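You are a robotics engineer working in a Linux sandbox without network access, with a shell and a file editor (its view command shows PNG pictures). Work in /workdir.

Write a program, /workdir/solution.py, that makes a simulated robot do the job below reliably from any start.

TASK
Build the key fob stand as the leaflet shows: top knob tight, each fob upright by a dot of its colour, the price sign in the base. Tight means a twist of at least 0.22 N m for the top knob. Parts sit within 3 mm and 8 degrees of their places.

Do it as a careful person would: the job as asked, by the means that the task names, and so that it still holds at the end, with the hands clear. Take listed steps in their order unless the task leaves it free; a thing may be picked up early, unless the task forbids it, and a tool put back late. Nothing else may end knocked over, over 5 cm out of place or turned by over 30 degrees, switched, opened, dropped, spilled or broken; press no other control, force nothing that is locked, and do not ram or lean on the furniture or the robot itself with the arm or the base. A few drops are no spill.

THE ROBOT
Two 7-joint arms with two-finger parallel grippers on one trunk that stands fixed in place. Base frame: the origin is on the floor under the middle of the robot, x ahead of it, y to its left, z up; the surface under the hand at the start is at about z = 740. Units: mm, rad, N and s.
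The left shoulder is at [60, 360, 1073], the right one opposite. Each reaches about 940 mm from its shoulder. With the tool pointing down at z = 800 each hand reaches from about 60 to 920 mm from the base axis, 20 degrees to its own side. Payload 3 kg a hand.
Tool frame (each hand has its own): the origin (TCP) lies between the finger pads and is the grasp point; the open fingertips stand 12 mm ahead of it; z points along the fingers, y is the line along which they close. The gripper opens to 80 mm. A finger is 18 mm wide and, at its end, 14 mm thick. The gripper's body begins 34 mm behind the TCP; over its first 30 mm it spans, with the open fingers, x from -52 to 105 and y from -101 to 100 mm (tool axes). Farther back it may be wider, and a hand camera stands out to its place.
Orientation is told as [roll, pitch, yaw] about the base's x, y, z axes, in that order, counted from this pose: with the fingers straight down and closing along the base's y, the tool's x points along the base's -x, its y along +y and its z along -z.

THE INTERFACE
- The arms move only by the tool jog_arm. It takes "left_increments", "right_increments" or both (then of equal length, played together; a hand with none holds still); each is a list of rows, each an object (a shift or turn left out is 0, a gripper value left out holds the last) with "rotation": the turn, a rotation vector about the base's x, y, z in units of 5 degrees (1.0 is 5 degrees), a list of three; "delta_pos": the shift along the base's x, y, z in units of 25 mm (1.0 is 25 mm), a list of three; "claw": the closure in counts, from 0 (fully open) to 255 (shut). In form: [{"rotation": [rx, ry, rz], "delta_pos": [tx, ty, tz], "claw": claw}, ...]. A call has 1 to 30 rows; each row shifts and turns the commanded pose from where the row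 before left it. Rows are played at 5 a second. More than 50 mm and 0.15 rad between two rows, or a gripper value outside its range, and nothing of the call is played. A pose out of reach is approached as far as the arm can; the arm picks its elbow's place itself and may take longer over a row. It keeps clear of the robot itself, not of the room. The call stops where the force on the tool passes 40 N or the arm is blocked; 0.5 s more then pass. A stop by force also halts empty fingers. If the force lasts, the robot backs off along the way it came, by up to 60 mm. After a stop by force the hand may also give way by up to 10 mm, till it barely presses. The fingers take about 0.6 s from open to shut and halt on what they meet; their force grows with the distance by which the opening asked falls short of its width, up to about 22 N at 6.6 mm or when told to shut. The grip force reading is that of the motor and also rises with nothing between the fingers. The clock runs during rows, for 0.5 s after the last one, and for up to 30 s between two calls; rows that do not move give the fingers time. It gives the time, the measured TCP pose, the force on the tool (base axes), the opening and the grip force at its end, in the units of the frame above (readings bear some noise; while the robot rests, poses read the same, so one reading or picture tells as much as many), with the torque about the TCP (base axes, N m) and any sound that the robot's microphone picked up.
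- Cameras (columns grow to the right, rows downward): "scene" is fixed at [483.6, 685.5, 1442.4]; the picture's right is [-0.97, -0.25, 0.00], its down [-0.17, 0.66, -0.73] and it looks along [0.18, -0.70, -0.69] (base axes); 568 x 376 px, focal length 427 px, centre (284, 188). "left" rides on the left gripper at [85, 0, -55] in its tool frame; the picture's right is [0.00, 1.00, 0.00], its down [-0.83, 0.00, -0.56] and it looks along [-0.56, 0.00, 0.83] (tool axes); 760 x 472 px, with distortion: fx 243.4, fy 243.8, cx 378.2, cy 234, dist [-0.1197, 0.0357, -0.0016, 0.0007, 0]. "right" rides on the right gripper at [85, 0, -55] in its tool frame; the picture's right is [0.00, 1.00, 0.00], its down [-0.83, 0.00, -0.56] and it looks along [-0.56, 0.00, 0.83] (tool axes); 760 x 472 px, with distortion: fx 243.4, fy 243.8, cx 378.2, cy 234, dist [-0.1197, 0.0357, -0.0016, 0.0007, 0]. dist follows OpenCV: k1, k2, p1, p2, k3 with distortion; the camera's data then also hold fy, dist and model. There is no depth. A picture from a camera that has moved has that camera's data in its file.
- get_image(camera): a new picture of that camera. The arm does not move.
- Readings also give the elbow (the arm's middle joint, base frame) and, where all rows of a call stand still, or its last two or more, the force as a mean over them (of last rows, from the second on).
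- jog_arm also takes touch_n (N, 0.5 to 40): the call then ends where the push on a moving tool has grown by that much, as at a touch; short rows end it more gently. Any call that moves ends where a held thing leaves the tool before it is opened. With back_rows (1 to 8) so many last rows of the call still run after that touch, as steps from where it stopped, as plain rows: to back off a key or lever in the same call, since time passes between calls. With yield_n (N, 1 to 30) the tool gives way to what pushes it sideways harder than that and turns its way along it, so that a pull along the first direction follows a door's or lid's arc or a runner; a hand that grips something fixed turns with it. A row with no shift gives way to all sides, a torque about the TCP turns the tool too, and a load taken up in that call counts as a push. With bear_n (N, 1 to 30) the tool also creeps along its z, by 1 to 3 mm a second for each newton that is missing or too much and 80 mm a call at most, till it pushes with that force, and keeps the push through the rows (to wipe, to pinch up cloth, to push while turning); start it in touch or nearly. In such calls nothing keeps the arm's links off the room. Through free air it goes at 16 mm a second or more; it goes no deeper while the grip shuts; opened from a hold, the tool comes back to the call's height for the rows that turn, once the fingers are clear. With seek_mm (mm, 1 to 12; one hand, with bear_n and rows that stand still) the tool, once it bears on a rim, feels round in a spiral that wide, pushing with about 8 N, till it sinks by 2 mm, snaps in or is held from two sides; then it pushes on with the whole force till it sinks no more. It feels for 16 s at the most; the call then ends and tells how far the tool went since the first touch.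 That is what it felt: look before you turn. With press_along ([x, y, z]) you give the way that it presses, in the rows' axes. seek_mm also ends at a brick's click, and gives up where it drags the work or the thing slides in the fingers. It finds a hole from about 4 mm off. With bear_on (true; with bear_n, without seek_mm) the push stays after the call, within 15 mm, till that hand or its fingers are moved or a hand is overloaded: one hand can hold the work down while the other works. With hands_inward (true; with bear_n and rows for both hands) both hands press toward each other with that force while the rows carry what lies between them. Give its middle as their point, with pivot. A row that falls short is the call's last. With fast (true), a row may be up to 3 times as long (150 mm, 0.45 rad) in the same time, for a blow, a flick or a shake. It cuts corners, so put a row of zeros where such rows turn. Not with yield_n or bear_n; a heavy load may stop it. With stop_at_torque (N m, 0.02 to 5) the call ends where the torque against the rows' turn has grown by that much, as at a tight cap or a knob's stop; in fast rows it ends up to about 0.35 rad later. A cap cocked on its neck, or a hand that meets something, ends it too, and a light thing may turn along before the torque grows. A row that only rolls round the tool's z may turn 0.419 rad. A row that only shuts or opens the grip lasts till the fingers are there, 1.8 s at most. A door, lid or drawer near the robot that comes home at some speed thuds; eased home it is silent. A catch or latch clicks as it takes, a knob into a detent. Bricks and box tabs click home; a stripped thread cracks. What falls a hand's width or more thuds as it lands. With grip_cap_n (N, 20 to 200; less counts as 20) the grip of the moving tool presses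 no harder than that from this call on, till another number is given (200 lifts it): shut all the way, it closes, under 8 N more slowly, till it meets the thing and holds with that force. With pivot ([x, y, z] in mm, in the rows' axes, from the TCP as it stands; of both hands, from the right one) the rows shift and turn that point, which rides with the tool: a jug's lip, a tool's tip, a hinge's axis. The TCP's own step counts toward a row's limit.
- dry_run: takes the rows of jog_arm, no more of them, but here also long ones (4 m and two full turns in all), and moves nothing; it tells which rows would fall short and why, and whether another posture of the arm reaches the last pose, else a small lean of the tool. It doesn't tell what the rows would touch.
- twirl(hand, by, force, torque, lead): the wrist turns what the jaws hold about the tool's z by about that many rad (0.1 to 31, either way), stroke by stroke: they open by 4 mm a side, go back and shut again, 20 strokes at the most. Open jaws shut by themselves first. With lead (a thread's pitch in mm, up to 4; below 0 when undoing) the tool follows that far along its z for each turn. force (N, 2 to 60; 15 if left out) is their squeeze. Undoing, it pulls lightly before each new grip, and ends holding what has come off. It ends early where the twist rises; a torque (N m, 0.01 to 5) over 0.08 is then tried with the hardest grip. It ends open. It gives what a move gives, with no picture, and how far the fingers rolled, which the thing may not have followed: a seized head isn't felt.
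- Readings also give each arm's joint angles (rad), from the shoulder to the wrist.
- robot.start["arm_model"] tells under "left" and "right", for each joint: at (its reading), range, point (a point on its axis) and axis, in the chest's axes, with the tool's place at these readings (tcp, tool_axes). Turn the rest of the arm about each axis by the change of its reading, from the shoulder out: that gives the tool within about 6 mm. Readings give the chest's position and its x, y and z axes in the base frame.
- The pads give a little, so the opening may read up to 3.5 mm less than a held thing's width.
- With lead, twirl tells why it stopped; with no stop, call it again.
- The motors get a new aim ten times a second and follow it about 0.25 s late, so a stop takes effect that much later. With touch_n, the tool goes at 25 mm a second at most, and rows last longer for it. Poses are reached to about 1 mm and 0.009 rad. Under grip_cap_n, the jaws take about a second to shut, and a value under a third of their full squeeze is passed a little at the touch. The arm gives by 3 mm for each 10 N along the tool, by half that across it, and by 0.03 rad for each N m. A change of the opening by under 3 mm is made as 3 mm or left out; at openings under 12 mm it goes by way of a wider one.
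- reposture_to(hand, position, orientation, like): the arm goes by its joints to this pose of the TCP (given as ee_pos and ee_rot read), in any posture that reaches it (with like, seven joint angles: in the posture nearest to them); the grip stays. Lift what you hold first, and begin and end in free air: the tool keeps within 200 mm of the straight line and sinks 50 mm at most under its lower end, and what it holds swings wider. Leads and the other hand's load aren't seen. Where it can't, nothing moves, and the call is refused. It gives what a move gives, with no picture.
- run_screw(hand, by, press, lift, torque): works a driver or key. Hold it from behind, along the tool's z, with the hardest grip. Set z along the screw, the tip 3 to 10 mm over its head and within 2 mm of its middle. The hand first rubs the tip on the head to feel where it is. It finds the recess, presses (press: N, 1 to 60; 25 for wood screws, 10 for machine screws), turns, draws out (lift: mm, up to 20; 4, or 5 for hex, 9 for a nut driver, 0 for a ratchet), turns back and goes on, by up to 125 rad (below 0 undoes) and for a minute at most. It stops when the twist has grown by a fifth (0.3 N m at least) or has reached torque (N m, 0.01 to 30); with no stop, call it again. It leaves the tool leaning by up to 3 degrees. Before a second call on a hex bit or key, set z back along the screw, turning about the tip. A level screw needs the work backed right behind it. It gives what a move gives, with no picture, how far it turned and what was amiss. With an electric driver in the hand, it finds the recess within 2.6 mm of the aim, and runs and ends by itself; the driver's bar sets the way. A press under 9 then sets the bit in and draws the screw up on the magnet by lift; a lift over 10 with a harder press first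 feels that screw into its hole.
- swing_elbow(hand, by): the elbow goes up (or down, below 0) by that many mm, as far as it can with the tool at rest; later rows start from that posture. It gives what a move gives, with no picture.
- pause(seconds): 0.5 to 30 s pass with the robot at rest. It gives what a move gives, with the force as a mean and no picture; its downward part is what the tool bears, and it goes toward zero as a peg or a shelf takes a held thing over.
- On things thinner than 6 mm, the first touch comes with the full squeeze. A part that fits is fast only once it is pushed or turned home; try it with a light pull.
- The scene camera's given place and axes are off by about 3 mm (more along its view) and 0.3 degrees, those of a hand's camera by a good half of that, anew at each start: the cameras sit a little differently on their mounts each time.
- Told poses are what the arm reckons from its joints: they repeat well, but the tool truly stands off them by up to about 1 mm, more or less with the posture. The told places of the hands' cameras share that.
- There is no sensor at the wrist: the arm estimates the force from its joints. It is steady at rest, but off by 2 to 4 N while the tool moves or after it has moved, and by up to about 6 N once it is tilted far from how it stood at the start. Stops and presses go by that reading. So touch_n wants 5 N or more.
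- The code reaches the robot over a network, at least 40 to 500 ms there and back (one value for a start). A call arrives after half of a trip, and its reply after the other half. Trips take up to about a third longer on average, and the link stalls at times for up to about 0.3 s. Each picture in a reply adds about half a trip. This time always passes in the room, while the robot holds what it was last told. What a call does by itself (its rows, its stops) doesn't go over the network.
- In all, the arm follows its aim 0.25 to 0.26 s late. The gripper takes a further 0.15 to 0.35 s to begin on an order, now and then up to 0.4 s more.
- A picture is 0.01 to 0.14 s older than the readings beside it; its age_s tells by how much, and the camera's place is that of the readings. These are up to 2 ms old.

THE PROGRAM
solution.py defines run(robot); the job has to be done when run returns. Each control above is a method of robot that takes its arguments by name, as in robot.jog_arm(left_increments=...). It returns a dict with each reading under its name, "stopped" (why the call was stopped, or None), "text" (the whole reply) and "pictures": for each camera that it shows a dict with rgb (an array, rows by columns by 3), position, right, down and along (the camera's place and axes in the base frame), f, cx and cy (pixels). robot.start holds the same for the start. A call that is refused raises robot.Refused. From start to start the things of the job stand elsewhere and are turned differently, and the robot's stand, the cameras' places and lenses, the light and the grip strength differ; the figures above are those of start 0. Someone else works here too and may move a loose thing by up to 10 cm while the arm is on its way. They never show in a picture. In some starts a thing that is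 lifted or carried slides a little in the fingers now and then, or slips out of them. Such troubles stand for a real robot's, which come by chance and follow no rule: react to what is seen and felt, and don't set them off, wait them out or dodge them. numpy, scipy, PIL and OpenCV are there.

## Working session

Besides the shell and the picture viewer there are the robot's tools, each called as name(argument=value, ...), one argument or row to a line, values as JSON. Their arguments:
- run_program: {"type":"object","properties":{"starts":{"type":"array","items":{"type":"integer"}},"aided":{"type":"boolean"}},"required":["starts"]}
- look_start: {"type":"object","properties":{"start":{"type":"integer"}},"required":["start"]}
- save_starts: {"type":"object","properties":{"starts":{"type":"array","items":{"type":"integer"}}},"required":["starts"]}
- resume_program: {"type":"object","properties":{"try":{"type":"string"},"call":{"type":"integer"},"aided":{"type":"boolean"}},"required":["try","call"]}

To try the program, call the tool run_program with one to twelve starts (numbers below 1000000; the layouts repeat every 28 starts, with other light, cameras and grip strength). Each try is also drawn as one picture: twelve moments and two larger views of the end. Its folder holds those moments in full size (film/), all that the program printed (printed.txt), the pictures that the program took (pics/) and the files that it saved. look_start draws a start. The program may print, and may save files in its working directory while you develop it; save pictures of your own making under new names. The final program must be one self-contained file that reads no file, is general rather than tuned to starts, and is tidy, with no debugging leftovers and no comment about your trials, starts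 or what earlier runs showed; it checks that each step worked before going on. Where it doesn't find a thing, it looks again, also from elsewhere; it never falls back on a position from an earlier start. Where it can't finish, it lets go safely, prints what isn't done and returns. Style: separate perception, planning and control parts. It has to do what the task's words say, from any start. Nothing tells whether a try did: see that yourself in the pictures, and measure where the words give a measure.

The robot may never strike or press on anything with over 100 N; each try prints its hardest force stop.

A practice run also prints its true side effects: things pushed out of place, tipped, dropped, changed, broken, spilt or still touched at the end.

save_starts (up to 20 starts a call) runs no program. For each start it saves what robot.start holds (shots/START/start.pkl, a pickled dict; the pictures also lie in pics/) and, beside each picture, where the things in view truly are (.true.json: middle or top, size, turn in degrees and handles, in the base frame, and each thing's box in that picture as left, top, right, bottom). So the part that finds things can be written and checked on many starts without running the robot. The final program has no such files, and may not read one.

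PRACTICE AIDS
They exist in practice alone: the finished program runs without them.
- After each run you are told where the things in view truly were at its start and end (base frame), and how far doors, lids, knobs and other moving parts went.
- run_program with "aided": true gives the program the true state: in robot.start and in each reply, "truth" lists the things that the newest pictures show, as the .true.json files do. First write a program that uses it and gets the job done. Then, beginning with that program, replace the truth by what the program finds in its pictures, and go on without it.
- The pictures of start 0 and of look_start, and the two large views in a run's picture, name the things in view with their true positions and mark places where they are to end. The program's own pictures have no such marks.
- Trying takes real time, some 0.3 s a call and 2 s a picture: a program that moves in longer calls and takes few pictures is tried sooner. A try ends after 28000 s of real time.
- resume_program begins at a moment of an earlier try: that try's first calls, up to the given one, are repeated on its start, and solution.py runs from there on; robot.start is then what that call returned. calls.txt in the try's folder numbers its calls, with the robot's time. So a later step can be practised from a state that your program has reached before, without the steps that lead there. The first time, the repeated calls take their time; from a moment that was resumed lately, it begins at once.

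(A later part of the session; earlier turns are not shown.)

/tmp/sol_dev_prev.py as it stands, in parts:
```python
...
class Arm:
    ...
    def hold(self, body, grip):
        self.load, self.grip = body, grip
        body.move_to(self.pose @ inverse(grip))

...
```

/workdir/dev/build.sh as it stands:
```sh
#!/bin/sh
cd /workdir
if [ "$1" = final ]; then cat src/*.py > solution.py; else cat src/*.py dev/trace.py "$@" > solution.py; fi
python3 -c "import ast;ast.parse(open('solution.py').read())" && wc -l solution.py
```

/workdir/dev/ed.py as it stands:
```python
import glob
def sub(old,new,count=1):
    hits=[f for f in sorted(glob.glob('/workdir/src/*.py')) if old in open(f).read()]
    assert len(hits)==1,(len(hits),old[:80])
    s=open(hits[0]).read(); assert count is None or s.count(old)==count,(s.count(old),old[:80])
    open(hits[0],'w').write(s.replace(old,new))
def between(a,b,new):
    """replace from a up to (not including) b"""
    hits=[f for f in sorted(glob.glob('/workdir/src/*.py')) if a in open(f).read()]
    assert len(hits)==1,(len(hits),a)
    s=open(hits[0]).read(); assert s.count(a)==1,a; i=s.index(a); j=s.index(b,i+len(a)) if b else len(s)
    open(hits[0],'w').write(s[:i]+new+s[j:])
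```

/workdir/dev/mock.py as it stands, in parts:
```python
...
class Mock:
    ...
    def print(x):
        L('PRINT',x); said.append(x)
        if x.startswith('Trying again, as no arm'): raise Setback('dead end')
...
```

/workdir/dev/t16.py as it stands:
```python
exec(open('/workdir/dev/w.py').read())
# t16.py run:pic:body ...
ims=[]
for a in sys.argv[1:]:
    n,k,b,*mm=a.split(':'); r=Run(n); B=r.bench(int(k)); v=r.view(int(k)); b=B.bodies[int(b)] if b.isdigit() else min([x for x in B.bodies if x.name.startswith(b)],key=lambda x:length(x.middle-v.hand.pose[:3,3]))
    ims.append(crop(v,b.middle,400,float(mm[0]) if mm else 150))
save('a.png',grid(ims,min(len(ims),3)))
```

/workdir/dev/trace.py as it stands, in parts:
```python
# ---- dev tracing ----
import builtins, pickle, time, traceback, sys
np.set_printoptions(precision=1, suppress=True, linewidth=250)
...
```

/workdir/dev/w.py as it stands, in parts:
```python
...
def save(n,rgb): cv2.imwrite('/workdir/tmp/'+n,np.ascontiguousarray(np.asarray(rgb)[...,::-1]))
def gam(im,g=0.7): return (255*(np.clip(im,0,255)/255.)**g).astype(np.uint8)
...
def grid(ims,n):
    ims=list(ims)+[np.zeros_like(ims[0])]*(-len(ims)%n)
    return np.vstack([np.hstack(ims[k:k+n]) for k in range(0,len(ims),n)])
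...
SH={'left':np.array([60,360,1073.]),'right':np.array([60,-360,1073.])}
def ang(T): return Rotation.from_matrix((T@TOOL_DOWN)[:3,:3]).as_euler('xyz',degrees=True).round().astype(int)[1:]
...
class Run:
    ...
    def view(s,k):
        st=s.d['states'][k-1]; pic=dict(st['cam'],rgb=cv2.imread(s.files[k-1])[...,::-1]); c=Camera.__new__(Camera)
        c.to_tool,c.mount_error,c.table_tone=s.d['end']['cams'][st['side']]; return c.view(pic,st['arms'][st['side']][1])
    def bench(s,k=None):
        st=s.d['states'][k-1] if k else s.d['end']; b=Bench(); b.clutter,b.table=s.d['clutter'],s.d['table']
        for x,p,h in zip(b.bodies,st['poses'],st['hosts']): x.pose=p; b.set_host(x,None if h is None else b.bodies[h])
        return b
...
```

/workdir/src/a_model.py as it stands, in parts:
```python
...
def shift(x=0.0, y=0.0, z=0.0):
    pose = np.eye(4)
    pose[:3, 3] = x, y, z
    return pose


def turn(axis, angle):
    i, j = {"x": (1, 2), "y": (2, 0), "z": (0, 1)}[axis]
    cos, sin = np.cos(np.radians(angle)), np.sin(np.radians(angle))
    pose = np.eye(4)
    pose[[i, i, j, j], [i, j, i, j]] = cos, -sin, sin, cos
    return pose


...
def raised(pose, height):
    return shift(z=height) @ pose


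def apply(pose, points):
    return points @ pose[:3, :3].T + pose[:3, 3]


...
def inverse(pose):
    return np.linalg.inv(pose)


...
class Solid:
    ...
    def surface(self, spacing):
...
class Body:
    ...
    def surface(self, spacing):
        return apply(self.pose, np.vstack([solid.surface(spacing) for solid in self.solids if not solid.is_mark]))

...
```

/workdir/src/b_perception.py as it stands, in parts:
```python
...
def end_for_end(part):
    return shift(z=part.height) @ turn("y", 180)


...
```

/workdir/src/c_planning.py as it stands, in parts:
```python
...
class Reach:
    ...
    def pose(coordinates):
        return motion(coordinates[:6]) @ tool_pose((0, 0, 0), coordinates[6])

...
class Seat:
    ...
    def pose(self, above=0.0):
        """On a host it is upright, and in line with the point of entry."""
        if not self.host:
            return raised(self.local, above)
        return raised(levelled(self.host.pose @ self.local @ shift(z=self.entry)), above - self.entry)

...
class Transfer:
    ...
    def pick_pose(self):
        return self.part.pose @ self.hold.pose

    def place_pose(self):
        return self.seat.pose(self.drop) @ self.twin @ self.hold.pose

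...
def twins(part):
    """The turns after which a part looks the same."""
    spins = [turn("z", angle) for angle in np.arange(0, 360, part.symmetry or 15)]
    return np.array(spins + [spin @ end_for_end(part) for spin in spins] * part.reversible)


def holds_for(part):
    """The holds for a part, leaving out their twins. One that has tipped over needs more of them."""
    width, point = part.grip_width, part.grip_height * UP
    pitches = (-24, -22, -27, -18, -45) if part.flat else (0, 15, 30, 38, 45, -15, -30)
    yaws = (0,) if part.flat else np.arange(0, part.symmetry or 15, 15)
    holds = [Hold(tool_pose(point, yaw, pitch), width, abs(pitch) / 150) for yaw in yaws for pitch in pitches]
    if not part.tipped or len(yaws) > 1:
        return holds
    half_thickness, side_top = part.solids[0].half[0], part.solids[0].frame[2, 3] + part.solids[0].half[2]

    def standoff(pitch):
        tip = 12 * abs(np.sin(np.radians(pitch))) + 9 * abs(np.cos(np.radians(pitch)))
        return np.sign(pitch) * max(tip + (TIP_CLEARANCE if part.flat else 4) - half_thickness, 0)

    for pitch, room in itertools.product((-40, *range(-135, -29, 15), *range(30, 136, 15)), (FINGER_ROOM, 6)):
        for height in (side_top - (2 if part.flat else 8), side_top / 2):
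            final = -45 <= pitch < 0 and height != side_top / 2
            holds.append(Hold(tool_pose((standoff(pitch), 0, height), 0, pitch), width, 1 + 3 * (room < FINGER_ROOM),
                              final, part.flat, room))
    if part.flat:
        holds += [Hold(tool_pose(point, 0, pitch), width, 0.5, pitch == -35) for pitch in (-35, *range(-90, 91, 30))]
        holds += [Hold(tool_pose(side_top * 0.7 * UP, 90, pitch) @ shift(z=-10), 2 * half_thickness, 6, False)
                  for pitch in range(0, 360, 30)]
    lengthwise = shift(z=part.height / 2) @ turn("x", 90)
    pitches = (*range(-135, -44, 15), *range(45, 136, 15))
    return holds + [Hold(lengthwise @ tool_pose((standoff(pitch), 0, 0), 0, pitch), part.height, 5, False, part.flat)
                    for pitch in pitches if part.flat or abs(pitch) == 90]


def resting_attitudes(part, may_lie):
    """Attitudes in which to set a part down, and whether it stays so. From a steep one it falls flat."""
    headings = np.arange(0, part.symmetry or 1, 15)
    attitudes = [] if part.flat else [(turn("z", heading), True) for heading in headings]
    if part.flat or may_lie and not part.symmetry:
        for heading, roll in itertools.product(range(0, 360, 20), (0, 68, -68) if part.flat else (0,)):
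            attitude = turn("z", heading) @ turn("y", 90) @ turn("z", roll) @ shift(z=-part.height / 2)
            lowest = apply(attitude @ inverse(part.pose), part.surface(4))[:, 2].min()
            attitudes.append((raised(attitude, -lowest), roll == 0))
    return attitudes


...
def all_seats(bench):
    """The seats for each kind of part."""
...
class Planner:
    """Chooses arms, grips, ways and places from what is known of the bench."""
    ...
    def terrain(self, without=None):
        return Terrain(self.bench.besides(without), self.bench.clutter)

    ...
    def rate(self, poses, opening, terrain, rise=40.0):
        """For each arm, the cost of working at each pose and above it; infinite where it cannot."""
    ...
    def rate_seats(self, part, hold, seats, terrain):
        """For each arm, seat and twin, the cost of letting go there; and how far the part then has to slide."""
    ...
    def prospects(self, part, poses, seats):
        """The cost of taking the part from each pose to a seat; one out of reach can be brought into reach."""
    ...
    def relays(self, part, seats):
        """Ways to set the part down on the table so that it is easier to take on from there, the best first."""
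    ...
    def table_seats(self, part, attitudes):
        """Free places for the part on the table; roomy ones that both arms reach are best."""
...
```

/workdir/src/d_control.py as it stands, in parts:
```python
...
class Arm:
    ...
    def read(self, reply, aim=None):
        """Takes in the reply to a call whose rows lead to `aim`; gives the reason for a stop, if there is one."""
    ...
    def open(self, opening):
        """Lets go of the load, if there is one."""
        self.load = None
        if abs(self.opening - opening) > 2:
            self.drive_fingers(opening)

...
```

```bash
cd /workdir && W=230 dev/lg 023_start56 1 126 q | grep -v ' jog \| pic [0-9]* \(left\|right\)$\| dry \| rep ' | cut -c1-230; W=170 dev/lg 023_start56 28 44 q | grep jog | cut -c1-120
```

```text
8 search knob pic 2 2 True [614.8 61.7 758.] z [0.22, -0.98, 0.0] xz -1.00 None
18 search knob pic 5 3 True [614.2 61.6 758.] z [0.2, -0.98, 0.0] xz -1.00 None
18 = choose -> None
20 = choose -> T(left knob c3.6 pick[614. 62.6 758. 0. 15. -78.2] place[599. 160. 758. 0. 15. 0.] drop0)H([0. 0. 11.] z[1. 0. -0.3] w36+14) relay
23 fit refine knob pic 6 [611.6 73.2 758. 76.5 90. 0.] d [-0.1 -0.16 0 0 0 1.68] sup 0.70 pres 0.98
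25 = feel [614.2 62.5 758. 0. 15. -76.5] -> 0.00
32 = feel [598.5 160. 755. 0. 15. 0.] -> 3.20
36 = choose -> T(left knob c1.9 pick[602. 160. 758.8 0. 45. -0.] place[739. -57.8 960.1 0. -45. -73.9] drop0)H([-0.8 0. 14.] z[0.7 0. -0.7] w36+14)
38 fit refine knob pic 7 [586.2 160.2 758. 0.7 90. 0.] d [-1.83 0.23 0 0 0 -0.75] sup 0.69 pres 0.92
40 = feel [600.2 160. 758.8 0 45. -0.7] -> -0.25
43 PRINT Trying again, as the knob has slipped from the fingers.
43 > find knob
50 search knob pic 9 2 True [599.7 98.4 758.] z [0.89, -0.45, 0.0] xz -1.00 None
59 search knob pic 12 3 True [599.3 98.7 758.] z [0.9, -0.44, 0.0] xz -1.00 None
59 = choose -> None
61 = choose -> T(left knob c2.8 pick[601.1 97.8 758. 0. 15. -26.3] place[602. 160. 758. 0. 15. 0.] drop0)H([0. 0. 14.] z[1. 0. -0.3] w36+14) relay
64 fit refine knob pic 13 [588.5 104.2 758. 26.7 90. 0.] d [-0.07 0.13 0 0. 0. -0.38] sup 0.73 pres 0.97
66 = feel [601. 97.9 758. 0 15. -26.7] -> 0.30
73 = feel [601.9 160. 755.3 0. 15. 0.] -> 2.60
77 = choose -> T(left knob c1.9 pick[602. 160. 758.8 0 45. -0.] place[739. -57.8 960.1 0. -45. -73.9] drop0)H([-0.8 0. 14.] z[0.7 0. -0.7] w36+14)
79 fit refine knob pic 14 [588.5 160.2 758. 0.3 90. 0.] d [0.47 0.18 0 0 0 -0.31] sup 0.76 pres 0.90
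81 = feel [602.5 160.1 758.8 0 45. -0.3] -> -0.15
85 fit refine base pic 15 [738.4 -58.9 739.3 0. 0.4 -13.7] d [0. -1.27 1.15 -0.14 0.19 0.2] sup 0.76 pres None
85 fit grip_seen knob pic 15 [738.4 -60. 967.3 -0.3 -0.5 -73.6] d [-0.82 0.16 -0.21 0.17 0.73 0.] sup 0.75 pres 
85 fit grip_seen knob pic 15 [738.5 -60.2 967.3 -0.3 -1.2 -73.6] d [-1.07 0.15 -0.18 0.12 1.41 -0.02] sup 0.76 pres 
89 = feel [739.7 -58.7 958.4 0. -45.3 -73.7] -> 8.48
94 = feel [739.9 -59.5 958.4 0. -45.3 -73.7] -> 9.98
99 = feel [739.5 -57.9 958.4 0. -45.3 -73.7] -> 3.18
103 fit sits knob pic 16 [740. -59.5 946.7 -0.2 0.1 -0.] d [0.11 -0.15 -0.61 -0.19 0.06 -0.] sup 0.73 pres 0.90
103 > tighten_knob
107 fit refine base pic 17 [737.3 -59.1 738.1 -0.2 0.5 -13.8] d [-1.04 -0.25 -1.18 -0.24 0.17 -0.1] sup 0.85 pres 0.74
109 = feel [738.9 -59.6 963.1 0. 0. 68.7] -> -0.31
110 twi r 0 {'by': 31, 'force': 30, 'torque': 0.2, 'lead': 1.0} [739.2 -60.3 961.3] [-0.2 0. -82.] F [1. 0.4 1.1] Tz 0.03 w 54.8 q [0.51 0.731 -0.134 1.272 0.099 1.147 1.798] ['fingers rolled: 18.326', 'strokes: 7']
110 = run_down knob -> False
111 twi r 0 {'by': 31, 'force': 30, 'torque': 0.2, 'lead': 1.0} [739.4 -59.5 959.5] [-0.4 -0.4 -82.7] F [0.9 -0.1 1.4] Tz -0.04 w 53.6 q [0.541 0.744 -0.178 1.264 0.127 1.155 1.799] ['fingers rolled: 15.708', 'strokes: 6']
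111 = run_down knob -> False
112 twi r 0 {'by': 31, 'force': 30, 'torque': 0.2, 'lead': 1.0} [738.4 -60. 959.] [0.2 0.6 57.] F [0.4 0.8 1.9] Tz -0.06 w 53.6 q [0.265 0.745 0.218 1.267 -0.164 1.157 -0.499] the twist at the wrist rose to the torque asked for ['
112 = run_down knob -> True
121 = wring [738.4 -60. 959. 0. 0. 68.8] -> True
125 fit sits knob pic 18 [740. -58.4 938.5 -0.1 0 -13.8] d [0.44 0.31 -1.62 -0.14 0.03 0.] sup 0.80 pres 0.93
125 PRINT practice step done
125 > finish
126 PRINT Not done: red fob not in place, red fob not in place, red fob not in place, red fob not in place, blue fob not in place, blue fob not in place, blue fob not in place, blue fob not in place, green fob not in place, green 
28 jog l 14 [598.6 160.6 773.5] [-0.1 15.1 -0.1] F [0.1 1.1 2.4] Tz 0.05 w 34.8 q [0.04 0.695 0.307 1.892 -0.155 0.84 0.
29 jog l 1 [598.6 160.6 773.3] [-0.1 15.1 -0.2] F [0. 1.1 2.4] Tz 0.07 w 34.8 q [0.04 0.695 0.305 1.892 -0.155 0.84 0.41
30 jog l 7 {t6.0} [599. 160.4 758.3] [-0.1 15.1 -0.2] F [-0.6 0.1 3.4] Tz 0.08 w 34.8 q [0.049 0.73 0.297 1.88 -0.164 0.
31 jog l 1 [598. 160. 760.] [-0.1 15.1 -0.2] F [-1. 0.2 2.4] Tz 0.17 w 34.8 q [0.049 0.723 0.298 1.885 -0.162 0.819 0.42
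32 jog l 2 {t6.0} [597.9 160.1 758.2] [-0.1 15.2 -0.2] F [-0.1 0.3 3.1] Tz 0.09 w 34.8 q [0.049 0.728 0.297 1.881 -0.162
33 jog l 1 [597.9 160.1 758.1] [-0.1 15.2 -0.2] F [-0.2 0.3 3.4] Tz 0.09 w 49.6 q [0.049 0.728 0.297 1.881 -0.162 0.817 
34 jog l 6 [598.9 160. 797.5] [-0.1 15.1 -0.2] F [-0.8 -0.8 -0.2] Tz -0.13 w 49.6 q [0.035 0.644 0.314 1.904 -0.138 0.87
37 jog l 16 [601.9 159.8 798.7] [0.4 44.8 0.4] F [-0.4 0.4 -0.3] Tz 0.26 w 49.6 q [0.056 0.981 0.316 1.318 -0.026 1.621 
39 jog l 1 [600.4 160. 798.6] [0.3 44.8 -0.5] F [-0.8 -0.4 0.] Tz 0.06 w 49.6 q [0.058 0.977 0.316 1.326 -0.033 1.62 0.3
40 jog l 8 {t9} [600.4 160.1 758.6] [0.4 44.8 -0.4] F [0.6 -0.6 1.6] Tz 0.18 w 49.6 q [0.072 1.056 0.302 1.288 -0.042 1.
41 jog l 1 [600. 160.1 758.5] [0.2 45.2 -0.5] F [-0.7 -1.1 1.3] Tz 0.01 w 35.9 q [0.072 1.061 0.302 1.281 -0.04 1.587 0.
42 jog l 5 [600.2 159.9 764.5] [0.2 45.2 -0.5] F [1.2 -1.8 -0.8] Tz -0.12 w 35.9 q [0.07 1.049 0.304 1.288 -0.038 1.592 
43 jog l 26 [622.1 122.1 785.7] [-24.9 13.2 -30.5] F [0.5 0.1 0.4] Tz 0.02 w 0.0 q [-0.141 0.853 0.515 1.688 -0.019 1.00
```

```bash
cd /workdir && sed -i 's/^import builtins, pickle, time, traceback, sys$/import builtins, pickle, time, traceback, sys, warnings\nwarnings.filterwarnings("ignore", "Gimbal")/' dev/trace.py && python3 dev/mkresume.py 022_start62 77 'job.note_lost(b.sign)'
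```

```text
2268 solution.py
```

resume_program(
  try="022_start62",
  call=486,
)

```text
start 62: the program ran to its end; ended at 1456 s after 66 calls; force stops 0; side effects: none; picture: runs/024_start62/film.png
truly, at the start (base frame, mm): stand base middle [759.0, 83.0, 847.0], turned -97.0 degrees; short sleeve middle [657.0, 229.0, 750.0], turned -155.0 degrees; long sleeve middle [914.0, 144.0, 767.0], turned 80.0 degrees; orange sleeve middle [584.0, 25.0, 762.0], turned 164.0 degrees; large tier middle [763.0, 379.0, 755.0], turned -87.0 degrees; small tier middle [842.0, -92.0, 755.0], turned -167.0 degrees; red key fob middle [610.0, -100.0, 778.0], turned -87.0 degrees; blue key fob middle [613.0, -162.0, 778.0], turned -87.0 degrees; red key fob middle [650.0, -98.0, 778.0], turned -87.0 degrees; blue key fob middle [653.0, -160.0, 778.0], turned -87.0 degrees; red key fob middle [690.0, -96.0, 778.0], turned -87.0 degrees; blue key fob middle [693.0, -158.0, 778.0], turned -87.0 degrees; red key fob middle [730.0, -94.0, 778.0], turned -87.0 degrees; blue key fob middle [733.0, -156.0, 778.0], turned -87.0 degrees; green key fob middle [616.0, -224.0, 778.0], turned -87.0 degrees; green key fob middle [656.0, -222.0, 778.0], turned -87.0 degrees
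truly, at the end (base frame, mm): stand base middle [683.0, 94.0, 847.0], turned 23.0 degrees; short sleeve middle [671.0, 123.0, 774.0], turned -25.0 degrees; long sleeve middle [671.0, 122.0, 841.0], turned -138.0 degrees; orange sleeve middle [671.0, 122.0, 920.0], turned -84.0 degrees; large tier middle [671.0, 122.0, 799.0], turned 22.0 degrees; small tier middle [671.0, 122.0, 883.0], turned 22.0 degrees; red key fob middle [601.0, 94.0, 822.0], turned -67.0 degrees; blue key fob middle [602.0, 152.0, 822.0], turned -113.0 degrees; red key fob middle [742.0, 151.0, 822.0], turned -68.0 degrees; blue key fob middle [741.0, 93.0, 822.0], turned -113.0 degrees; red key fob middle [642.0, 192.0, 822.0], turned -158.0 degrees; blue key fob middle [641.0, 52.0, 822.0], turned -23.0 degrees; red key fob middle [699.0, 52.0, 822.0], turned 22.0 degrees; blue key fob middle [701.0, 192.0, 822.0], turned 157.0 degrees; green key fob middle [634.0, 108.0, 906.0], turned -68.0 degrees; green key fob middle [708.0, 138.0, 906.0], turned 112.0 degrees
[66] The key fob stand is built.
calls 66 pics 9 sim 1455.3 real 1457 heard []
```

```bash
cd /workdir && cat > dev/ev <<'EOF'
#!/bin/sh
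# ev RUN FROM TO: events only
W=230 /workdir/dev/lg $1 ${2:-1} ${3:-9999} q | grep -v ' jog \| pic [0-9]* \(left\|right\)$\| dry \| rep \| twi \|run_down\|> fin' | sed 's/ pres.*//;s/PRINT Trying again, as//' | cut -c1-${W:-200}
EOF
chmod +x dev/ev; dev/ev 024_start62 | head -50
```

```text
7 search sign pic 2 2 True [806.4 -146.2 743.5] z [0.94, 0.34, -0.0] xz -1.00 None
17 search sign pic 5 3 True [806.6 -146.4 743.5] z [0.94, 0.35, -0.0] xz 1.00 None
17 = choose -> None
19 = choose -> T(right sign c21.3 pick[806.6 -146.4 754.4 0 15. -69.3] place[820. -50. 754.4 0. 15. 170.] drop0)H([10.9 0 20.] z[-1. -0.3 -0.] w40+14 shallow) relay
22 fit refine sign pic 6 [788.6 -152.9 743.5 -150.3 -90. -9.7] d [0.75 0.58 0 0. 0. -0.75] sup 0.83
26 = feel [807.4 -146.1 751.4 0 15. -70.] -> 3.08
33 = feel [819.7 -49.9 750.9 0. 14.9 170.] -> 3.58
38 = choose -> T(right sign c8.2 pick[817.6 -63.8 755.1 0. 50. -100.] place[721.5 1.1 785.2 0. -40. 112.4] drop0)H([11.6 0 34.] z[-0.6 0. -0.8] w50+14 shallow)
42 fit refine sign pic 7 [823.7 -29.1 743.5 80.5 -90. 0.] d [0.22 1.2 0 0. 0 0.5] sup 0.85
44 = feel [818.1 -62.6 752.1 0. 50. -99.5] -> 2.89
51 fit refine base pic 8 [671. 122.4 739.2 0. 0.1 112.7] d [-1.13 1.44 0.07 -0.04 -0.13 0.37] sup 0.74
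51 fit grip_seen sign pic 8 [716.5 12.1 779.1 -0.1 0.4 -67.6] d [-0.93 0. 0.16 -0.03 0.26 -0.05] sup 0.88
51 fit grip_seen sign pic 8 [716.2 12.8 779. -0.1 1.5 -67.6] d [-1.71 -0.01 0.15 -0.02 1.33 -0.13] sup 0.89
55 = feel [720.9 3.4 781.9 0. -39.9 112.7] -> 15.12
60 = feel [721.2 2.6 781.9 0. -39.9 112.7] -> 2.92
63 fit sits sign pic 9 [716.6 13.1 750.7 -0.1 -0.6 -67.4] d [0.05 -0.5 -0.78 -0.61 -0.18 -0.12] sup 0.83
66 PRINT The key fob stand is built.
```

```bash
cd /workdir && python3 dev/t16.py 024_start62:7:sign:130 024_start62:8:sign:130 024_start62:9:sign:130; ls runs/024_start62/film
```

```text
00_0s.png
01_40s.png
02_87s.png
03_141s.png
04_213s.png
05_294s.png
06_419s.png
07_683s.png
08_896s.png
09_1106s.png
10_1298s.png
11_1456s.png
```

View /workdir/tmp/a.png

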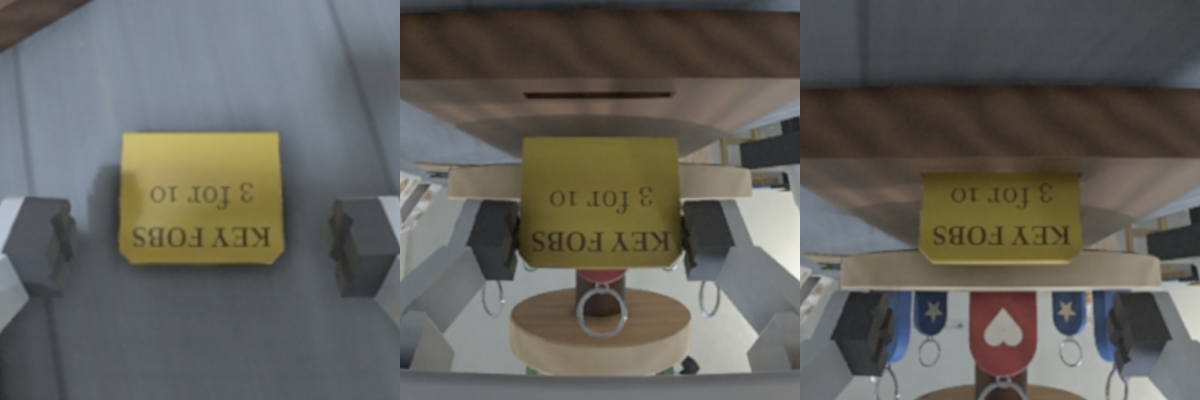

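```bash
cd /workdir && python3 dev/mkresume.py 022_start56 65 'job.note_lost(b.knob)' 'job.knob_tight'
```

```text
2268 solution.py
```

resume_program(
  try="022_start56",
  call=436,
)

```text
start 56: the program ran to its end; ended at 1134 s after 271 calls; force stops 5, the hardest at 63 N; side effects: none; picture: runs/025_start56/film.png
truly, at the start (base frame, mm): stand base middle [710.0, -51.0, 847.0], turned -104.0 degrees; short sleeve middle [552.0, -41.0, 750.0], turned -76.0 degrees; long sleeve middle [588.0, 247.0, 767.0], turned -62.0 degrees; orange sleeve middle [688.0, 358.0, 762.0], turned -148.0 degrees; large tier middle [770.0, 176.0, 755.0], turned -16.0 degrees; small tier middle [770.0, -241.0, 755.0], turned -121.0 degrees; red key fob middle [528.0, -184.0, 778.0], turned -104.0 degrees; blue key fob middle [514.0, -244.0, 778.0], turned -104.0 degrees; red key fob middle [567.0, -194.0, 778.0], turned -104.0 degrees; blue key fob middle [552.0, -254.0, 778.0], turned -104.0 degrees; red key fob middle [606.0, -203.0, 778.0], turned -104.0 degrees; blue key fob middle [591.0, -263.0, 778.0], turned -104.0 degrees; red key fob middle [645.0, -213.0, 778.0], turned -104.0 degrees; blue key fob middle [630.0, -273.0, 778.0], turned -104.0 degrees; green key fob middle [499.0, -305.0, 778.0], turned -104.0 degrees; green key fob middle [538.0, -314.0, 778.0], turned -104.0 degrees
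truly, at the end (base frame, mm): stand base middle [710.0, -51.0, 847.0], turned -104.0 degrees; long sleeve middle [740.0, -58.0, 841.0], turned -58.0 degrees; orange sleeve middle [740.0, -58.0, 920.0], turned -177.0 degrees; large tier middle [740.0, -58.0, 799.0], turned -14.0 degrees; small tier middle [740.0, -58.0, 883.0], turned -104.0 degrees; red key fob middle [528.0, -184.0, 778.0], turned -104.0 degrees; blue key fob middle [514.0, -244.0, 778.0], turned -104.0 degrees; red key fob middle [567.0, -194.0, 778.0], turned -104.0 degrees; blue key fob middle [552.0, -254.0, 778.0], turned -104.0 degrees; red key fob middle [606.0, -203.0, 778.0], turned -104.0 degrees; blue key fob middle [591.0, -263.0, 778.0], turned -104.0 degrees; red key fob middle [645.0, -213.0, 778.0], turned -104.0 degrees; blue key fob middle [630.0, -273.0, 778.0], turned -104.0 degrees; green key fob middle [499.0, -305.0, 778.0], turned -104.0 degrees; green key fob middle [538.0, -314.0, 778.0], turned -104.0 degrees; green key fob middle [577.0, -324.0, 778.0], turned -104.0 degrees
[38] knob is not to be seen.
[57] Trying again, as no arm can take the knob to its place.
[72] Trying again, as no arm can take the knob to its place.
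[87] Trying again, as no arm can take the knob to its place.
[102] Trying again, as no arm can take the knob to its place.
[117] Trying again, as no arm can take the knob to its place.
[132] Trying again, as no arm can take the knob to its place.
[147] Trying again, as no arm can take the knob to its place.
[162] Trying again, as no arm can take the knob to its place.
[177] Trying again, as no arm can take the knob to its place.
[192] Trying again, as no arm can take the knob to its place.
[207] Trying again, as no arm can take the knob to its place.
[224] Trying again, as no arm can take the knob to its place.
[239] Trying again, as no arm can take the knob to its place.
[254] Trying again, as no arm can take the knob to its place.
[269] Trying again, as no arm can take the knob to its place.
[269] Stopped, as the work does not get on.
[271] Not done: knob not in place, red fob not in place, red fob not in place, red fob not in place, red fob not in 
calls 271 pics 85 sim 1134.5 real 783 heard [23]
```

```bash
cd /workdir && dev/ev 025_start56 | head -50; grep -n 'pic 9 \|= survey' runs/022_start58/log.txt | head -3;  grep -n '= survey' runs/022_start64/log.txt
```

```text
8 search knob pic 2 2 False [606.5 84. 801.4] z [-0.0, 0.0, 1.0] xz 0.00 None
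11 search knob pic 3 3 False [606.5 84. 801.4] z [-0.0, 0.0, 1.0] xz 0.00 None
15 search knob pic 4 4 False [606.5 84. 801.4] z [-0.0, 0.0, 1.0] xz 0.00 None
19 search knob pic 5 5 False [606.5 84. 801.4] z [-0.0, 0.0, 1.0] xz 0.00 None
24 search knob pic 6 6 False [606.5 84. 801.4] z [-0.0, 0.0, 1.0] xz 0.00 None
27 search knob pic 7 7 False [606.5 84. 801.4] z [-0.0, 0.0, 1.0] xz 0.00 None
30 search knob pic 8 8 False [606.5 84. 801.4] z [-0.0, 0.0, 1.0] xz 0.00 None
33 search knob pic 9 9 False [606.5 84. 801.4] z [-0.0, 0.0, 1.0] xz 0.00 None
38 search knob pic 10 10 False [606.5 84. 801.4] z [-0.0, 0.0, 1.0] xz 0.00 None
38  the knob is not to be seen.
48 search knob pic 12 2 True [588.7 68. 752.] z [0.0, 0.0, -1.0] xz -0.00 None
57 search knob pic 15 3 True [588.3 67.6 752.] z [0.0, 0.0, -1.0] xz -0.00 None
57 = choose -> None
57 = choose -> None
57 = better_spot [knob] -> None
57  no arm can take the knob to its place.
63 search knob pic 17 2 True [589.1 68.1 752.] z [0.0, 0.0, -1.0] xz -0.00 None
72 search knob pic 20 3 True [588.3 68. 752.] z [0.0, 0.0, -1.0] xz -0.00 None
72 = choose -> None
72 = choose -> None
72 = better_spot [knob] -> None
72  no arm can take the knob to its place.
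78 search knob pic 22 2 True [588.8 67.9 752.] z [0.0, 0.0, -1.0] xz -0.00 None
87 search knob pic 25 3 True [588.3 67.9 752.] z [0.0, -0.0, -1.0] xz -0.00 None
87 = choose -> None
87 = choose -> None
87 = better_spot [knob] -> None
87  no arm can take the knob to its place.
93 search knob pic 27 2 True [588.7 67.9 752.] z [0.0, 0.0, -1.0] xz -0.00 None
102 search knob pic 30 3 True [588.3 67.7 752.] z [0.0, 0.0, -1.0] xz -0.00 None
102 = choose -> None
102 = choose -> None
102 = better_spot [knob] -> None
102  no arm can take the knob to its place.
108 search knob pic 32 2 True [588.8 67.9 752.] z [0.0, 0.0, -1.0] xz -0.00 None
117 search knob pic 35 3 True [588.2 67.7 752.] z [0.0, -0.0, -1.0] xz -0.00 None
117 = choose -> None
117 = choose -> None
117 = better_spot [knob] -> None
117  no arm can take the knob to its place.
123 search knob pic 37 2 True [588.7 67.7 752.] z [0.0, 0.0, -1.0] xz -0.00 None
132 search knob pic 40 3 True [588.1 68. 752.] z [0.0, 0.0, -1.0] xz -0.00 None
132 = choose -> None
132 = choose -> None
132 = better_spot [knob] -> None
132  no arm can take the knob to its place.
138 search knob pic 42 2 True [588.9 67.9 752.] z [0.0, 0.0, -1.0] xz -0.00 None
147 search knob pic 45 3 True [588.3 67.9 752.] z [0.0, 0.0, -1.0] xz -0.00 None
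147 = choose -> None
147 = choose -> None
24:  22    31   = survey [View,View,View,..8] -> []
31:  27    47  pic 9 left
32:  27    47  fit refine short sleeve pic 9 [623.4 315.6 739.6  -0.   -0.    0. ] d [-0.51  0.36 -0.42 -0.   -0.01  0.  ] sup 0.85 pres 0.95
24:  22    32   = survey [View,View,View,..8] -> []
```

```bash
cd /workdir && W=190 dev/lg 025_start56 1 25 q | cut -c1-100,140-200 | head -24; W=250 dev/lg 022_start56 434 437 q; head -5 runs/025_start56/calls.txt; cat > tmp/t1.py <<'EOF'
exec(open('/workdir/dev/w.py').read())
r=Run('025_start56'); save('a.png',grid([gam(cv2.resize(r.view(k).rgb,(570,354))) for k in (1,5,6,13)],2))
B=r.bench(16); P=Planner(B,SH); s=B.knob; seats=all_seats(B)['knob']
T=P.terrain(s); st=P.table_seats(s,resting_attitudes(s,True)); pr=P.prospects(s,[x.pose() for x in st],seats); print(len(st),np.sort(pr)[:20])
for h in holds_for(s):
    c=P.rate(s.pose@twins(s)@h.pose,h.opening,T)
    if np.isfinite(list(c.values())).any(): pl,_=P.rate_seats(s,h,st,T); print(h.pose[:3,3],h.pose[:3,2],h.width,h.room,h.final,c['left'].min(),c['right'].min(),'|',pl['left'].min(),pl['right'].min())
EOF
python3 tmp/t1.py
```

```text
1 jog r 24 [389.2 -540.7 1080.8] [0.1 -0.1 0.1] F [2.3 1. 0.8] Tz 0.07 w 35.1 q [-0.321 -0.552 -0.16
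2 dry 11 every row is in reach
3 jog l 15 [579. 96.9 908.7] [0.2 -0.4 -26.7] F [-1.6 -1.1 1.6] Tz -0.03 w 79.9 q [0.293 0.319 0.182
4 jog l 1 [579.9 98.5 910.6] [-0.2 0. -27.2] F [-0.4 -1. 1.7] Tz -0.06 w 79.9 q [0.284 0.319 0.185 2
5 pic 1 left
6 dry 6 every row is in reach
7 jog l 12 [581.4 68.4 910.3] [-0.1 -0.1 32.9] F [-1.8 -0.2 1.3] Tz -0.06 w 79.9 q [0.468 0.351 0.04
8 pic 2 left
8 search knob pic 2 2 False [606.5 84. 801.4] z [-0.0, 0.0, 1.0] xz 0.00 None
9 dry 10 every row is in reach
10 jog l 19 [604.5 114.6 910.7] [0. 0.1 -86.7] F [-1.3 0.4 0.5] Tz -0.22 w 79.9 q [0.101 0.372 0.333
11 pic 3 left
11 search knob pic 3 3 False [606.5 84. 801.4] z [-0.0, 0.0, 1.0] xz 0.00 None
12 dry 16 every row is in reach
13 jog l 28 [607.5 56.1 910.7] [0.1 0.1 93.1] F [-1.7 -1.3 0.8] Tz -0.09 w 79.9 q [0.632 0.429 -0.13
14 jog l 1 [608.3 54.5 909.6] [0.1 0.1 93.] F [-1.7 -0.8 1.3] Tz -0.06 w 79.9 q [0.668 0.438 -0.173 
15 pic 4 left
15 search knob pic 4 4 False [606.5 84. 801.4] z [-0.0, 0.0, 1.0] xz 0.00 None
16 dry 20 every row is in reach
17 jog l 30 [628. 94.2 909.5] [-0.1 0.2 -119.] F [-0.9 1.7 1.9] Tz -0.07 w 79.9 q [0.052 0.466 0.415
18 jog l 5 [631.1 99.5 909.7] [-0.1 0. -146.6] F [-1.3 -0.5 3.5] Tz 0.03 w 79.9 q [-0.031 0.485 0.49
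19 pic 5 left
19 search knob pic 5 5 False [606.5 84. 801.4] z [-0.0, 0.0, 1.0] xz 0.00 None
20 jog l 23 [389.8 540.9 1080.6] [-0.4 -0.3 0.1] F [-1.9 0.2 0.8] Tz -0.11 w 79.9 q [-0.649 -0.546 0
434 jog r 1 [549.1 4. 757.5] [0. -0.1 148.9] F [1.6 0.8 2.6] Tz 0.11 w 35.9 q [0.445 0.71 0.187 1.941 -0.248 0.513 -1.796] 
435 jog r 4 [549.2 4.3 763.4] [0. -0.1 148.9] F [0.6 0.8 1.9] Tz 0.06 w 35.9 q [0.442 0.696 0.19 1.946 -0.246 0.522 -1.796] 
436 jog r 21 [606.2 84.2 806.6] [0. 0. 148.9] F [0.6 -0.2 0.] Tz -0.05 w 0.0 q [0.501 0.836 0.218 1.536 -0.227 0.796 -1.791] STOP 7  the held thing left the tool; the commanded pose is now the measured one 
436 PRINT Trying again, as the knob has slipped from the fingers.
436 > find knob
437 jog r 29 [390.2 -539.8 1080.2] [0. 0.1 0.] F [2. 1.4 0.8] Tz 0.04 w 0.0 q [-0.302 -0.548 -0.18 2.576 -0.105 1.112 -0.408] 
1 1.3 s jog_arm
2 4.4 s jog_arm
3 6.0 s jog_arm
4 8.5 s jog_arm
5 11.5 s jog_arm
152 [0.35 0.35 0.35 0.37 0.56 1.04 1.04 1.69 1.69 1.69 1.69 1.69 1.69 1.69 1.69 1.69 1.69 1.69 1.69 1.69]
```

View /workdir/tmp/a.png

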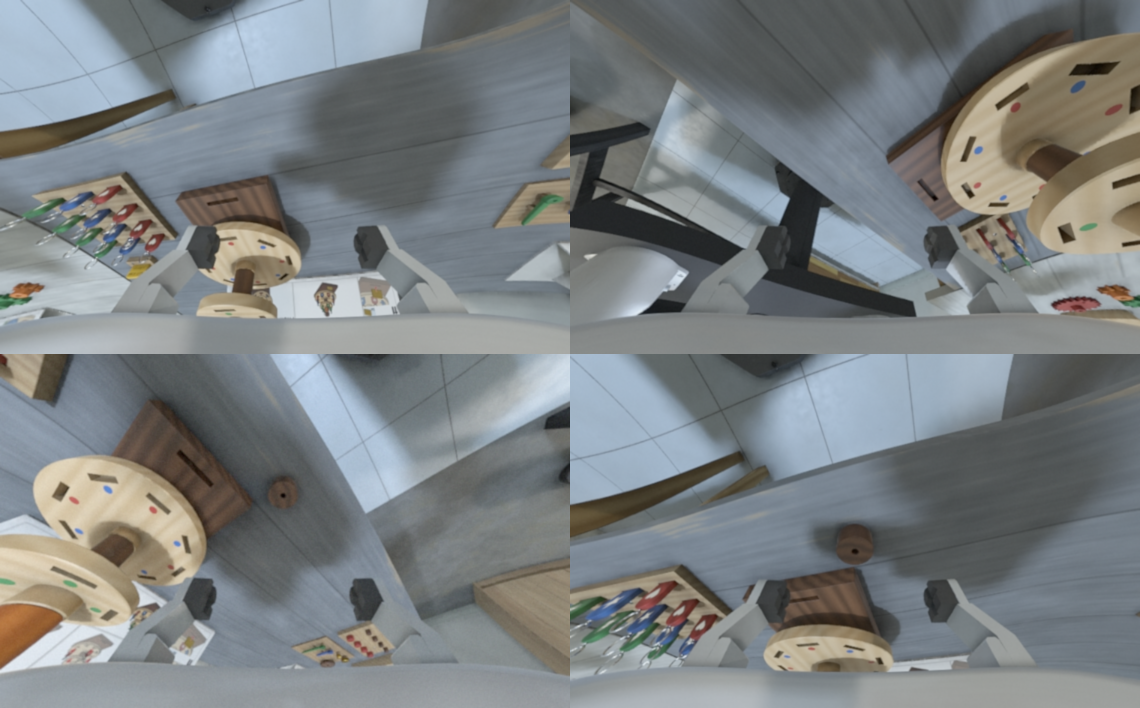

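```bash
cd /workdir && cat > tmp/e1.py <<'EOF'
exec(open('/workdir/dev/ed.py').read())
sub('''        return holds
    half_thickness, side_top''','''        return holds
    if not part.reversible:
        holds += [replace(hold, pose=end_for_end(part) @ hold.pose, final=False) for hold in holds]
    half_thickness, side_top''')
between('''        for heading, roll in itertools.product(range(0, 360, 20)''','''    return attitudes''','''        slants = [turn("z", 68 * side) if part.flat else turn("y", 20 * side) for side in (0, -1, 1)]
        for heading, slant in itertools.product(range(0, 360, 20), slants):
            attitude = turn("z", heading) @ turn("y", 90) @ slant @ shift(z=-part.height / 2)
            lowest = apply(attitude @ inverse(part.pose), part.surface(4))[:, 2].min()
            attitudes.append((raised(attitude, -lowest), slant is slants[0]))
''')
EOF
python3 tmp/e1.py; cat > tmp/t1.py <<'EOF'
exec(open('/workdir/dev/w.py').read())
r=Run('025_start56')
B=r.bench(16); P=Planner(B,SH); s=B.knob; seats=all_seats(B)['knob']
t=time.time(); R=P.relays(s,seats); print(time.time()-t,len(R))
for x in R[:4]: print(x.cost,x.side,ang(x.pick_pose()),ang(x.place_pose()),x.place_pose()[:3,3],x.seat.local[:3,2])
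EOF
python3 tmp/t1.py
```

```text
4.15494704246521 194
76.28778773719479 right [-15 -12] [ 55 160] [595.58 161.61 762.04] [ 0.88 -0.32 -0.34]
76.28778773719479 right [-15 -12] [ 55 160] [645.58 161.61 762.04] [ 0.88 -0.32 -0.34]
76.28778773719479 right [-15 -12] [ 55 160] [565.58 101.61 762.04] [ 0.88 -0.32 -0.34]
76.33687077544607 right [-15 -12] [ 55 160] [555.58  51.61 762.04] [ 0.88 -0.32 -0.34]
```

```bash
cd /workdir && python3 dev/mkresume.py 022_start56 59 'job.note_lost(b.knob)' 'job.knob_tight'
```

```text
2271 solution.py
```

resume_program(
  try="022_start56",
  call=332,
)

```text
start 56: the program ran to its end; ended at 894 s after 104 calls; force stops 5, the hardest at 63 N; side effects: none; picture: runs/026_start56/film.png
truly, at the start (base frame, mm): stand base middle [710.0, -51.0, 847.0], turned -104.0 degrees; short sleeve middle [552.0, -41.0, 750.0], turned -76.0 degrees; long sleeve middle [588.0, 247.0, 767.0], turned -62.0 degrees; orange sleeve middle [688.0, 358.0, 762.0], turned -148.0 degrees; large tier middle [770.0, 176.0, 755.0], turned -16.0 degrees; small tier middle [770.0, -241.0, 755.0], turned -121.0 degrees; red key fob middle [528.0, -184.0, 778.0], turned -104.0 degrees; blue key fob middle [514.0, -244.0, 778.0], turned -104.0 degrees; red key fob middle [567.0, -194.0, 778.0], turned -104.0 degrees; blue key fob middle [552.0, -254.0, 778.0], turned -104.0 degrees; red key fob middle [606.0, -203.0, 778.0], turned -104.0 degrees; blue key fob middle [591.0, -263.0, 778.0], turned -104.0 degrees; red key fob middle [645.0, -213.0, 778.0], turned -104.0 degrees; blue key fob middle [630.0, -273.0, 778.0], turned -104.0 degrees; green key fob middle [499.0, -305.0, 778.0], turned -104.0 degrees; green key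 fob middle [538.0, -314.0, 778.0], turned -104.0 degrees
truly, at the end (base frame, mm): stand base middle [712.0, -51.0, 847.0], turned -104.0 degrees; long sleeve middle [742.0, -58.0, 841.0], turned -58.0 degrees; orange sleeve middle [742.0, -58.0, 920.0], turned -177.0 degrees; large tier middle [742.0, -58.0, 799.0], turned -14.0 degrees; small tier middle [742.0, -58.0, 883.0], turned -104.0 degrees; red key fob middle [528.0, -184.0, 778.0], turned -104.0 degrees; blue key fob middle [514.0, -244.0, 778.0], turned -104.0 degrees; red key fob middle [567.0, -194.0, 778.0], turned -104.0 degrees; blue key fob middle [552.0, -254.0, 778.0], turned -104.0 degrees; red key fob middle [606.0, -203.0, 778.0], turned -104.0 degrees; blue key fob middle [591.0, -263.0, 778.0], turned -104.0 degrees; red key fob middle [645.0, -213.0, 778.0], turned -104.0 degrees; blue key fob middle [630.0, -273.0, 778.0], turned -104.0 degrees; green key fob middle [499.0, -305.0, 778.0], turned -104.0 degrees; green key fob middle [538.0, -314.0, 778.0], turned -104.0 degrees; green key fob middle [577.0, -324.0, 778.0], turned -104.0 degrees
[103] practice step done
[104] Not done: red fob not in place, red fob not in place, red fob not in place, red fob not in place, blue fob not
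calls 104 pics 16 sim 894.1 real 652 heard []
```

```bash
cd /workdir && dev/ev 026_start56 | head -50; python3 dev/mkresume.py 022_start58 9 '
for n in ("short sleeve", "long sleeve", "orange sleeve"):
    _lay(job, b.named(n), _lying(b.named(n))); job.recover()
' 'b.knob in job.seated'
```

```text
8 search knob pic 2 2 True [546.7 2.8 752.] z [-0.0, -0.0, -1.0] xz 0.00 None
19 search knob pic 5 3 True [547.7 3.1 752.] z [0.0, 0.0, -1.0] xz -0.00 None
19 = choose -> None
21 = choose -> T(left knob c76.3 pick[547.7 3.1 757. 0. 45. -147.2] place[573.6 103. 762. 0. -25. -140.] drop0)H([0 0. 7.] z[-0.6 0.4 0.7] w36+14) relay
24 fit refine knob pic 6 [547.4 3.4 764. 180. 0. -177.2] d [-0.23 0.26 0. 0. 0 -0.] sup 0.90
26 = feel [547.4 3.4 757. 0. 45. -147.2] -> 0.30
33 = feel [573.7 103.1 759.6 0. -24.9 -140.] -> 1.90
43 search knob pic 8 2 True [571.6 111.1 758.] z [-0.75, -0.66, -0.0] xz -1.00 None
52 search knob pic 11 3 True [571.2 111.5 758.] z [-0.78, -0.63, -0.0] xz -1.00 None
54 = choose -> T(left knob c1.9 pick[569.7 110.2 758.8 0 45. -140.9] place[740.1 -58.3 961.3 0. -45. -88.8] drop0)H([-0.8 0. 14.] z[0.7 0. -0.7] w36+14)
57 fit refine knob pic 12 [580.8 119.1 758. 139.8 90. 0.] d [0.19 0.07 0 0 0. 1.13] sup 0.75
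59 = feel [570.1 110.1 758.8 0. 45. -139.8] -> -0.35
63 fit refine base pic 13 [738.4 -58.4 739.5 0.2 0.4 -13.8] d [-0.25 -0.27 0.19 0 -0.02 0.02] sup 0.76
63 fit grip_seen knob pic 13 [739.9 -59.2 968.8 0.2 -0.8 -89.] d [-0.79 0.12 0.38 -0.07 0.61 -0.] sup 0.75
63 fit grip_seen knob pic 13 [740. -59.8 968.8 0.2 -1.1 -89.] d [-1.31 0.1 0.44 -0.09 0.92 -0.02] sup 0.74
67 = feel [739.8 -58.9 958.8 0. -44.9 -88.8] -> 8.15
72 = feel [739.8 -59.7 958.8 0. -44.9 -88.8] -> 8.85
75 = feel [739.7 -58.1 958.8 0. -44.9 -88.8] -> 2.45
82 fit sits knob pic 14 [739.8 -59.3 947. -0.1 -0.2 -0.] d [-0.01 0.12 -0.45 -0.06 -0.18 -0.] sup 0.75
82 > tighten_knob
86 fit refine base pic 15 [737.6 -59.3 737.8 -0.2 0.4 -13.7] d [-0.77 -0.92 -1.61 -0.37 0.07 0.04] sup 0.85
88 = feel [739. -60.3 962.8 0. 0. 68.9] -> -0.54
99 = wring [740.5 -60.1 959.9 0. 0. 68.9] -> True
103 fit sits knob pic 16 [740.2 -59.1 939.6 0 0.3 -13.7] d [0.94 -0.18 -0.2 0.07 0.33 -0.01] sup 0.74
103 PRINT practice step done
104 PRINT Not done: red fob not in place, red fob not in place, red fob not in place, red fob not in place, blue fob not in place, blue fob not in place, blue fob not in place, blue fob not in place, 
2271 solution.py
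```

resume_program(
  try="022_start58",
  call=22,
)

```text
start 58: the program ran to its end; ended at 478 s after 244 calls; force stops 0; side effects: none; picture: runs/027_start58/film.png
truly, at the start (base frame, mm): stand base middle [709.0, 96.0, 847.0], turned -101.0 degrees; short sleeve middle [623.0, 316.0, 750.0], turned -36.0 degrees; long sleeve middle [665.0, 433.0, 767.0], turned -40.0 degrees; orange sleeve middle [536.0, 102.0, 762.0], turned 149.0 degrees; large tier middle [846.0, 415.0, 755.0], turned -121.0 degrees; small tier middle [786.0, -87.0, 755.0], turned -89.0 degrees; red key fob middle [558.0, -79.0, 778.0], turned -94.0 degrees; blue key fob middle [553.0, -141.0, 778.0], turned -94.0 degrees; red key fob middle [598.0, -82.0, 778.0], turned -94.0 degrees; blue key fob middle [593.0, -144.0, 778.0], turned -94.0 degrees; red key fob middle [638.0, -85.0, 778.0], turned -94.0 degrees; blue key fob middle [633.0, -147.0, 778.0], turned -94.0 degrees; red key fob middle [678.0, -89.0, 778.0], turned -94.0 degrees; blue key fob middle [673.0, -150.0, 778.0], turned -94.0 degrees; green key fob middle [548.0, -203.0, 778.0], turned -94.0 degrees; green key fob middle [588.0, -206.0, 778.0], turned -94.0 degrees
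truly, at the end (base frame, mm): stand base middle [708.0, 95.0, 847.0], turned -101.0 degrees; long sleeve middle [737.0, 89.0, 841.0], turned 108.0 degrees; orange sleeve middle [737.0, 90.0, 920.0], turned 94.0 degrees; large tier middle [737.0, 89.0, 799.0], turned -101.0 degrees; small tier middle [737.0, 89.0, 883.0], turned -99.0 degrees; red key fob middle [558.0, -79.0, 778.0], turned -94.0 degrees; blue key fob middle [553.0, -141.0, 778.0], turned -94.0 degrees; red key fob middle [598.0, -82.0, 778.0], turned -94.0 degrees; blue key fob middle [593.0, -144.0, 778.0], turned -94.0 degrees; red key fob middle [638.0, -85.0, 778.0], turned -94.0 degrees; blue key fob middle [633.0, -147.0, 778.0], turned -94.0 degrees; red key fob middle [678.0, -89.0, 778.0], turned -94.0 degrees; blue key fob middle [673.0, -150.0, 778.0], turned -94.0 degrees; green key fob middle [548.0, -203.0, 778.0], turned -94.0 degrees; green key fob middle [588.0, -206.0, 778.0], turned -94.0 degrees; green key fob middle [628.0, -209.0, 778.0], turned -94.0 degrees
[243] practice step done
[244] Not done: red fob not in place, red fob not in place, red fob not in place, red fob not in place, blue fob not
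calls 244 pics 38 sim 478.0 real 411 heard [132, 154]
```

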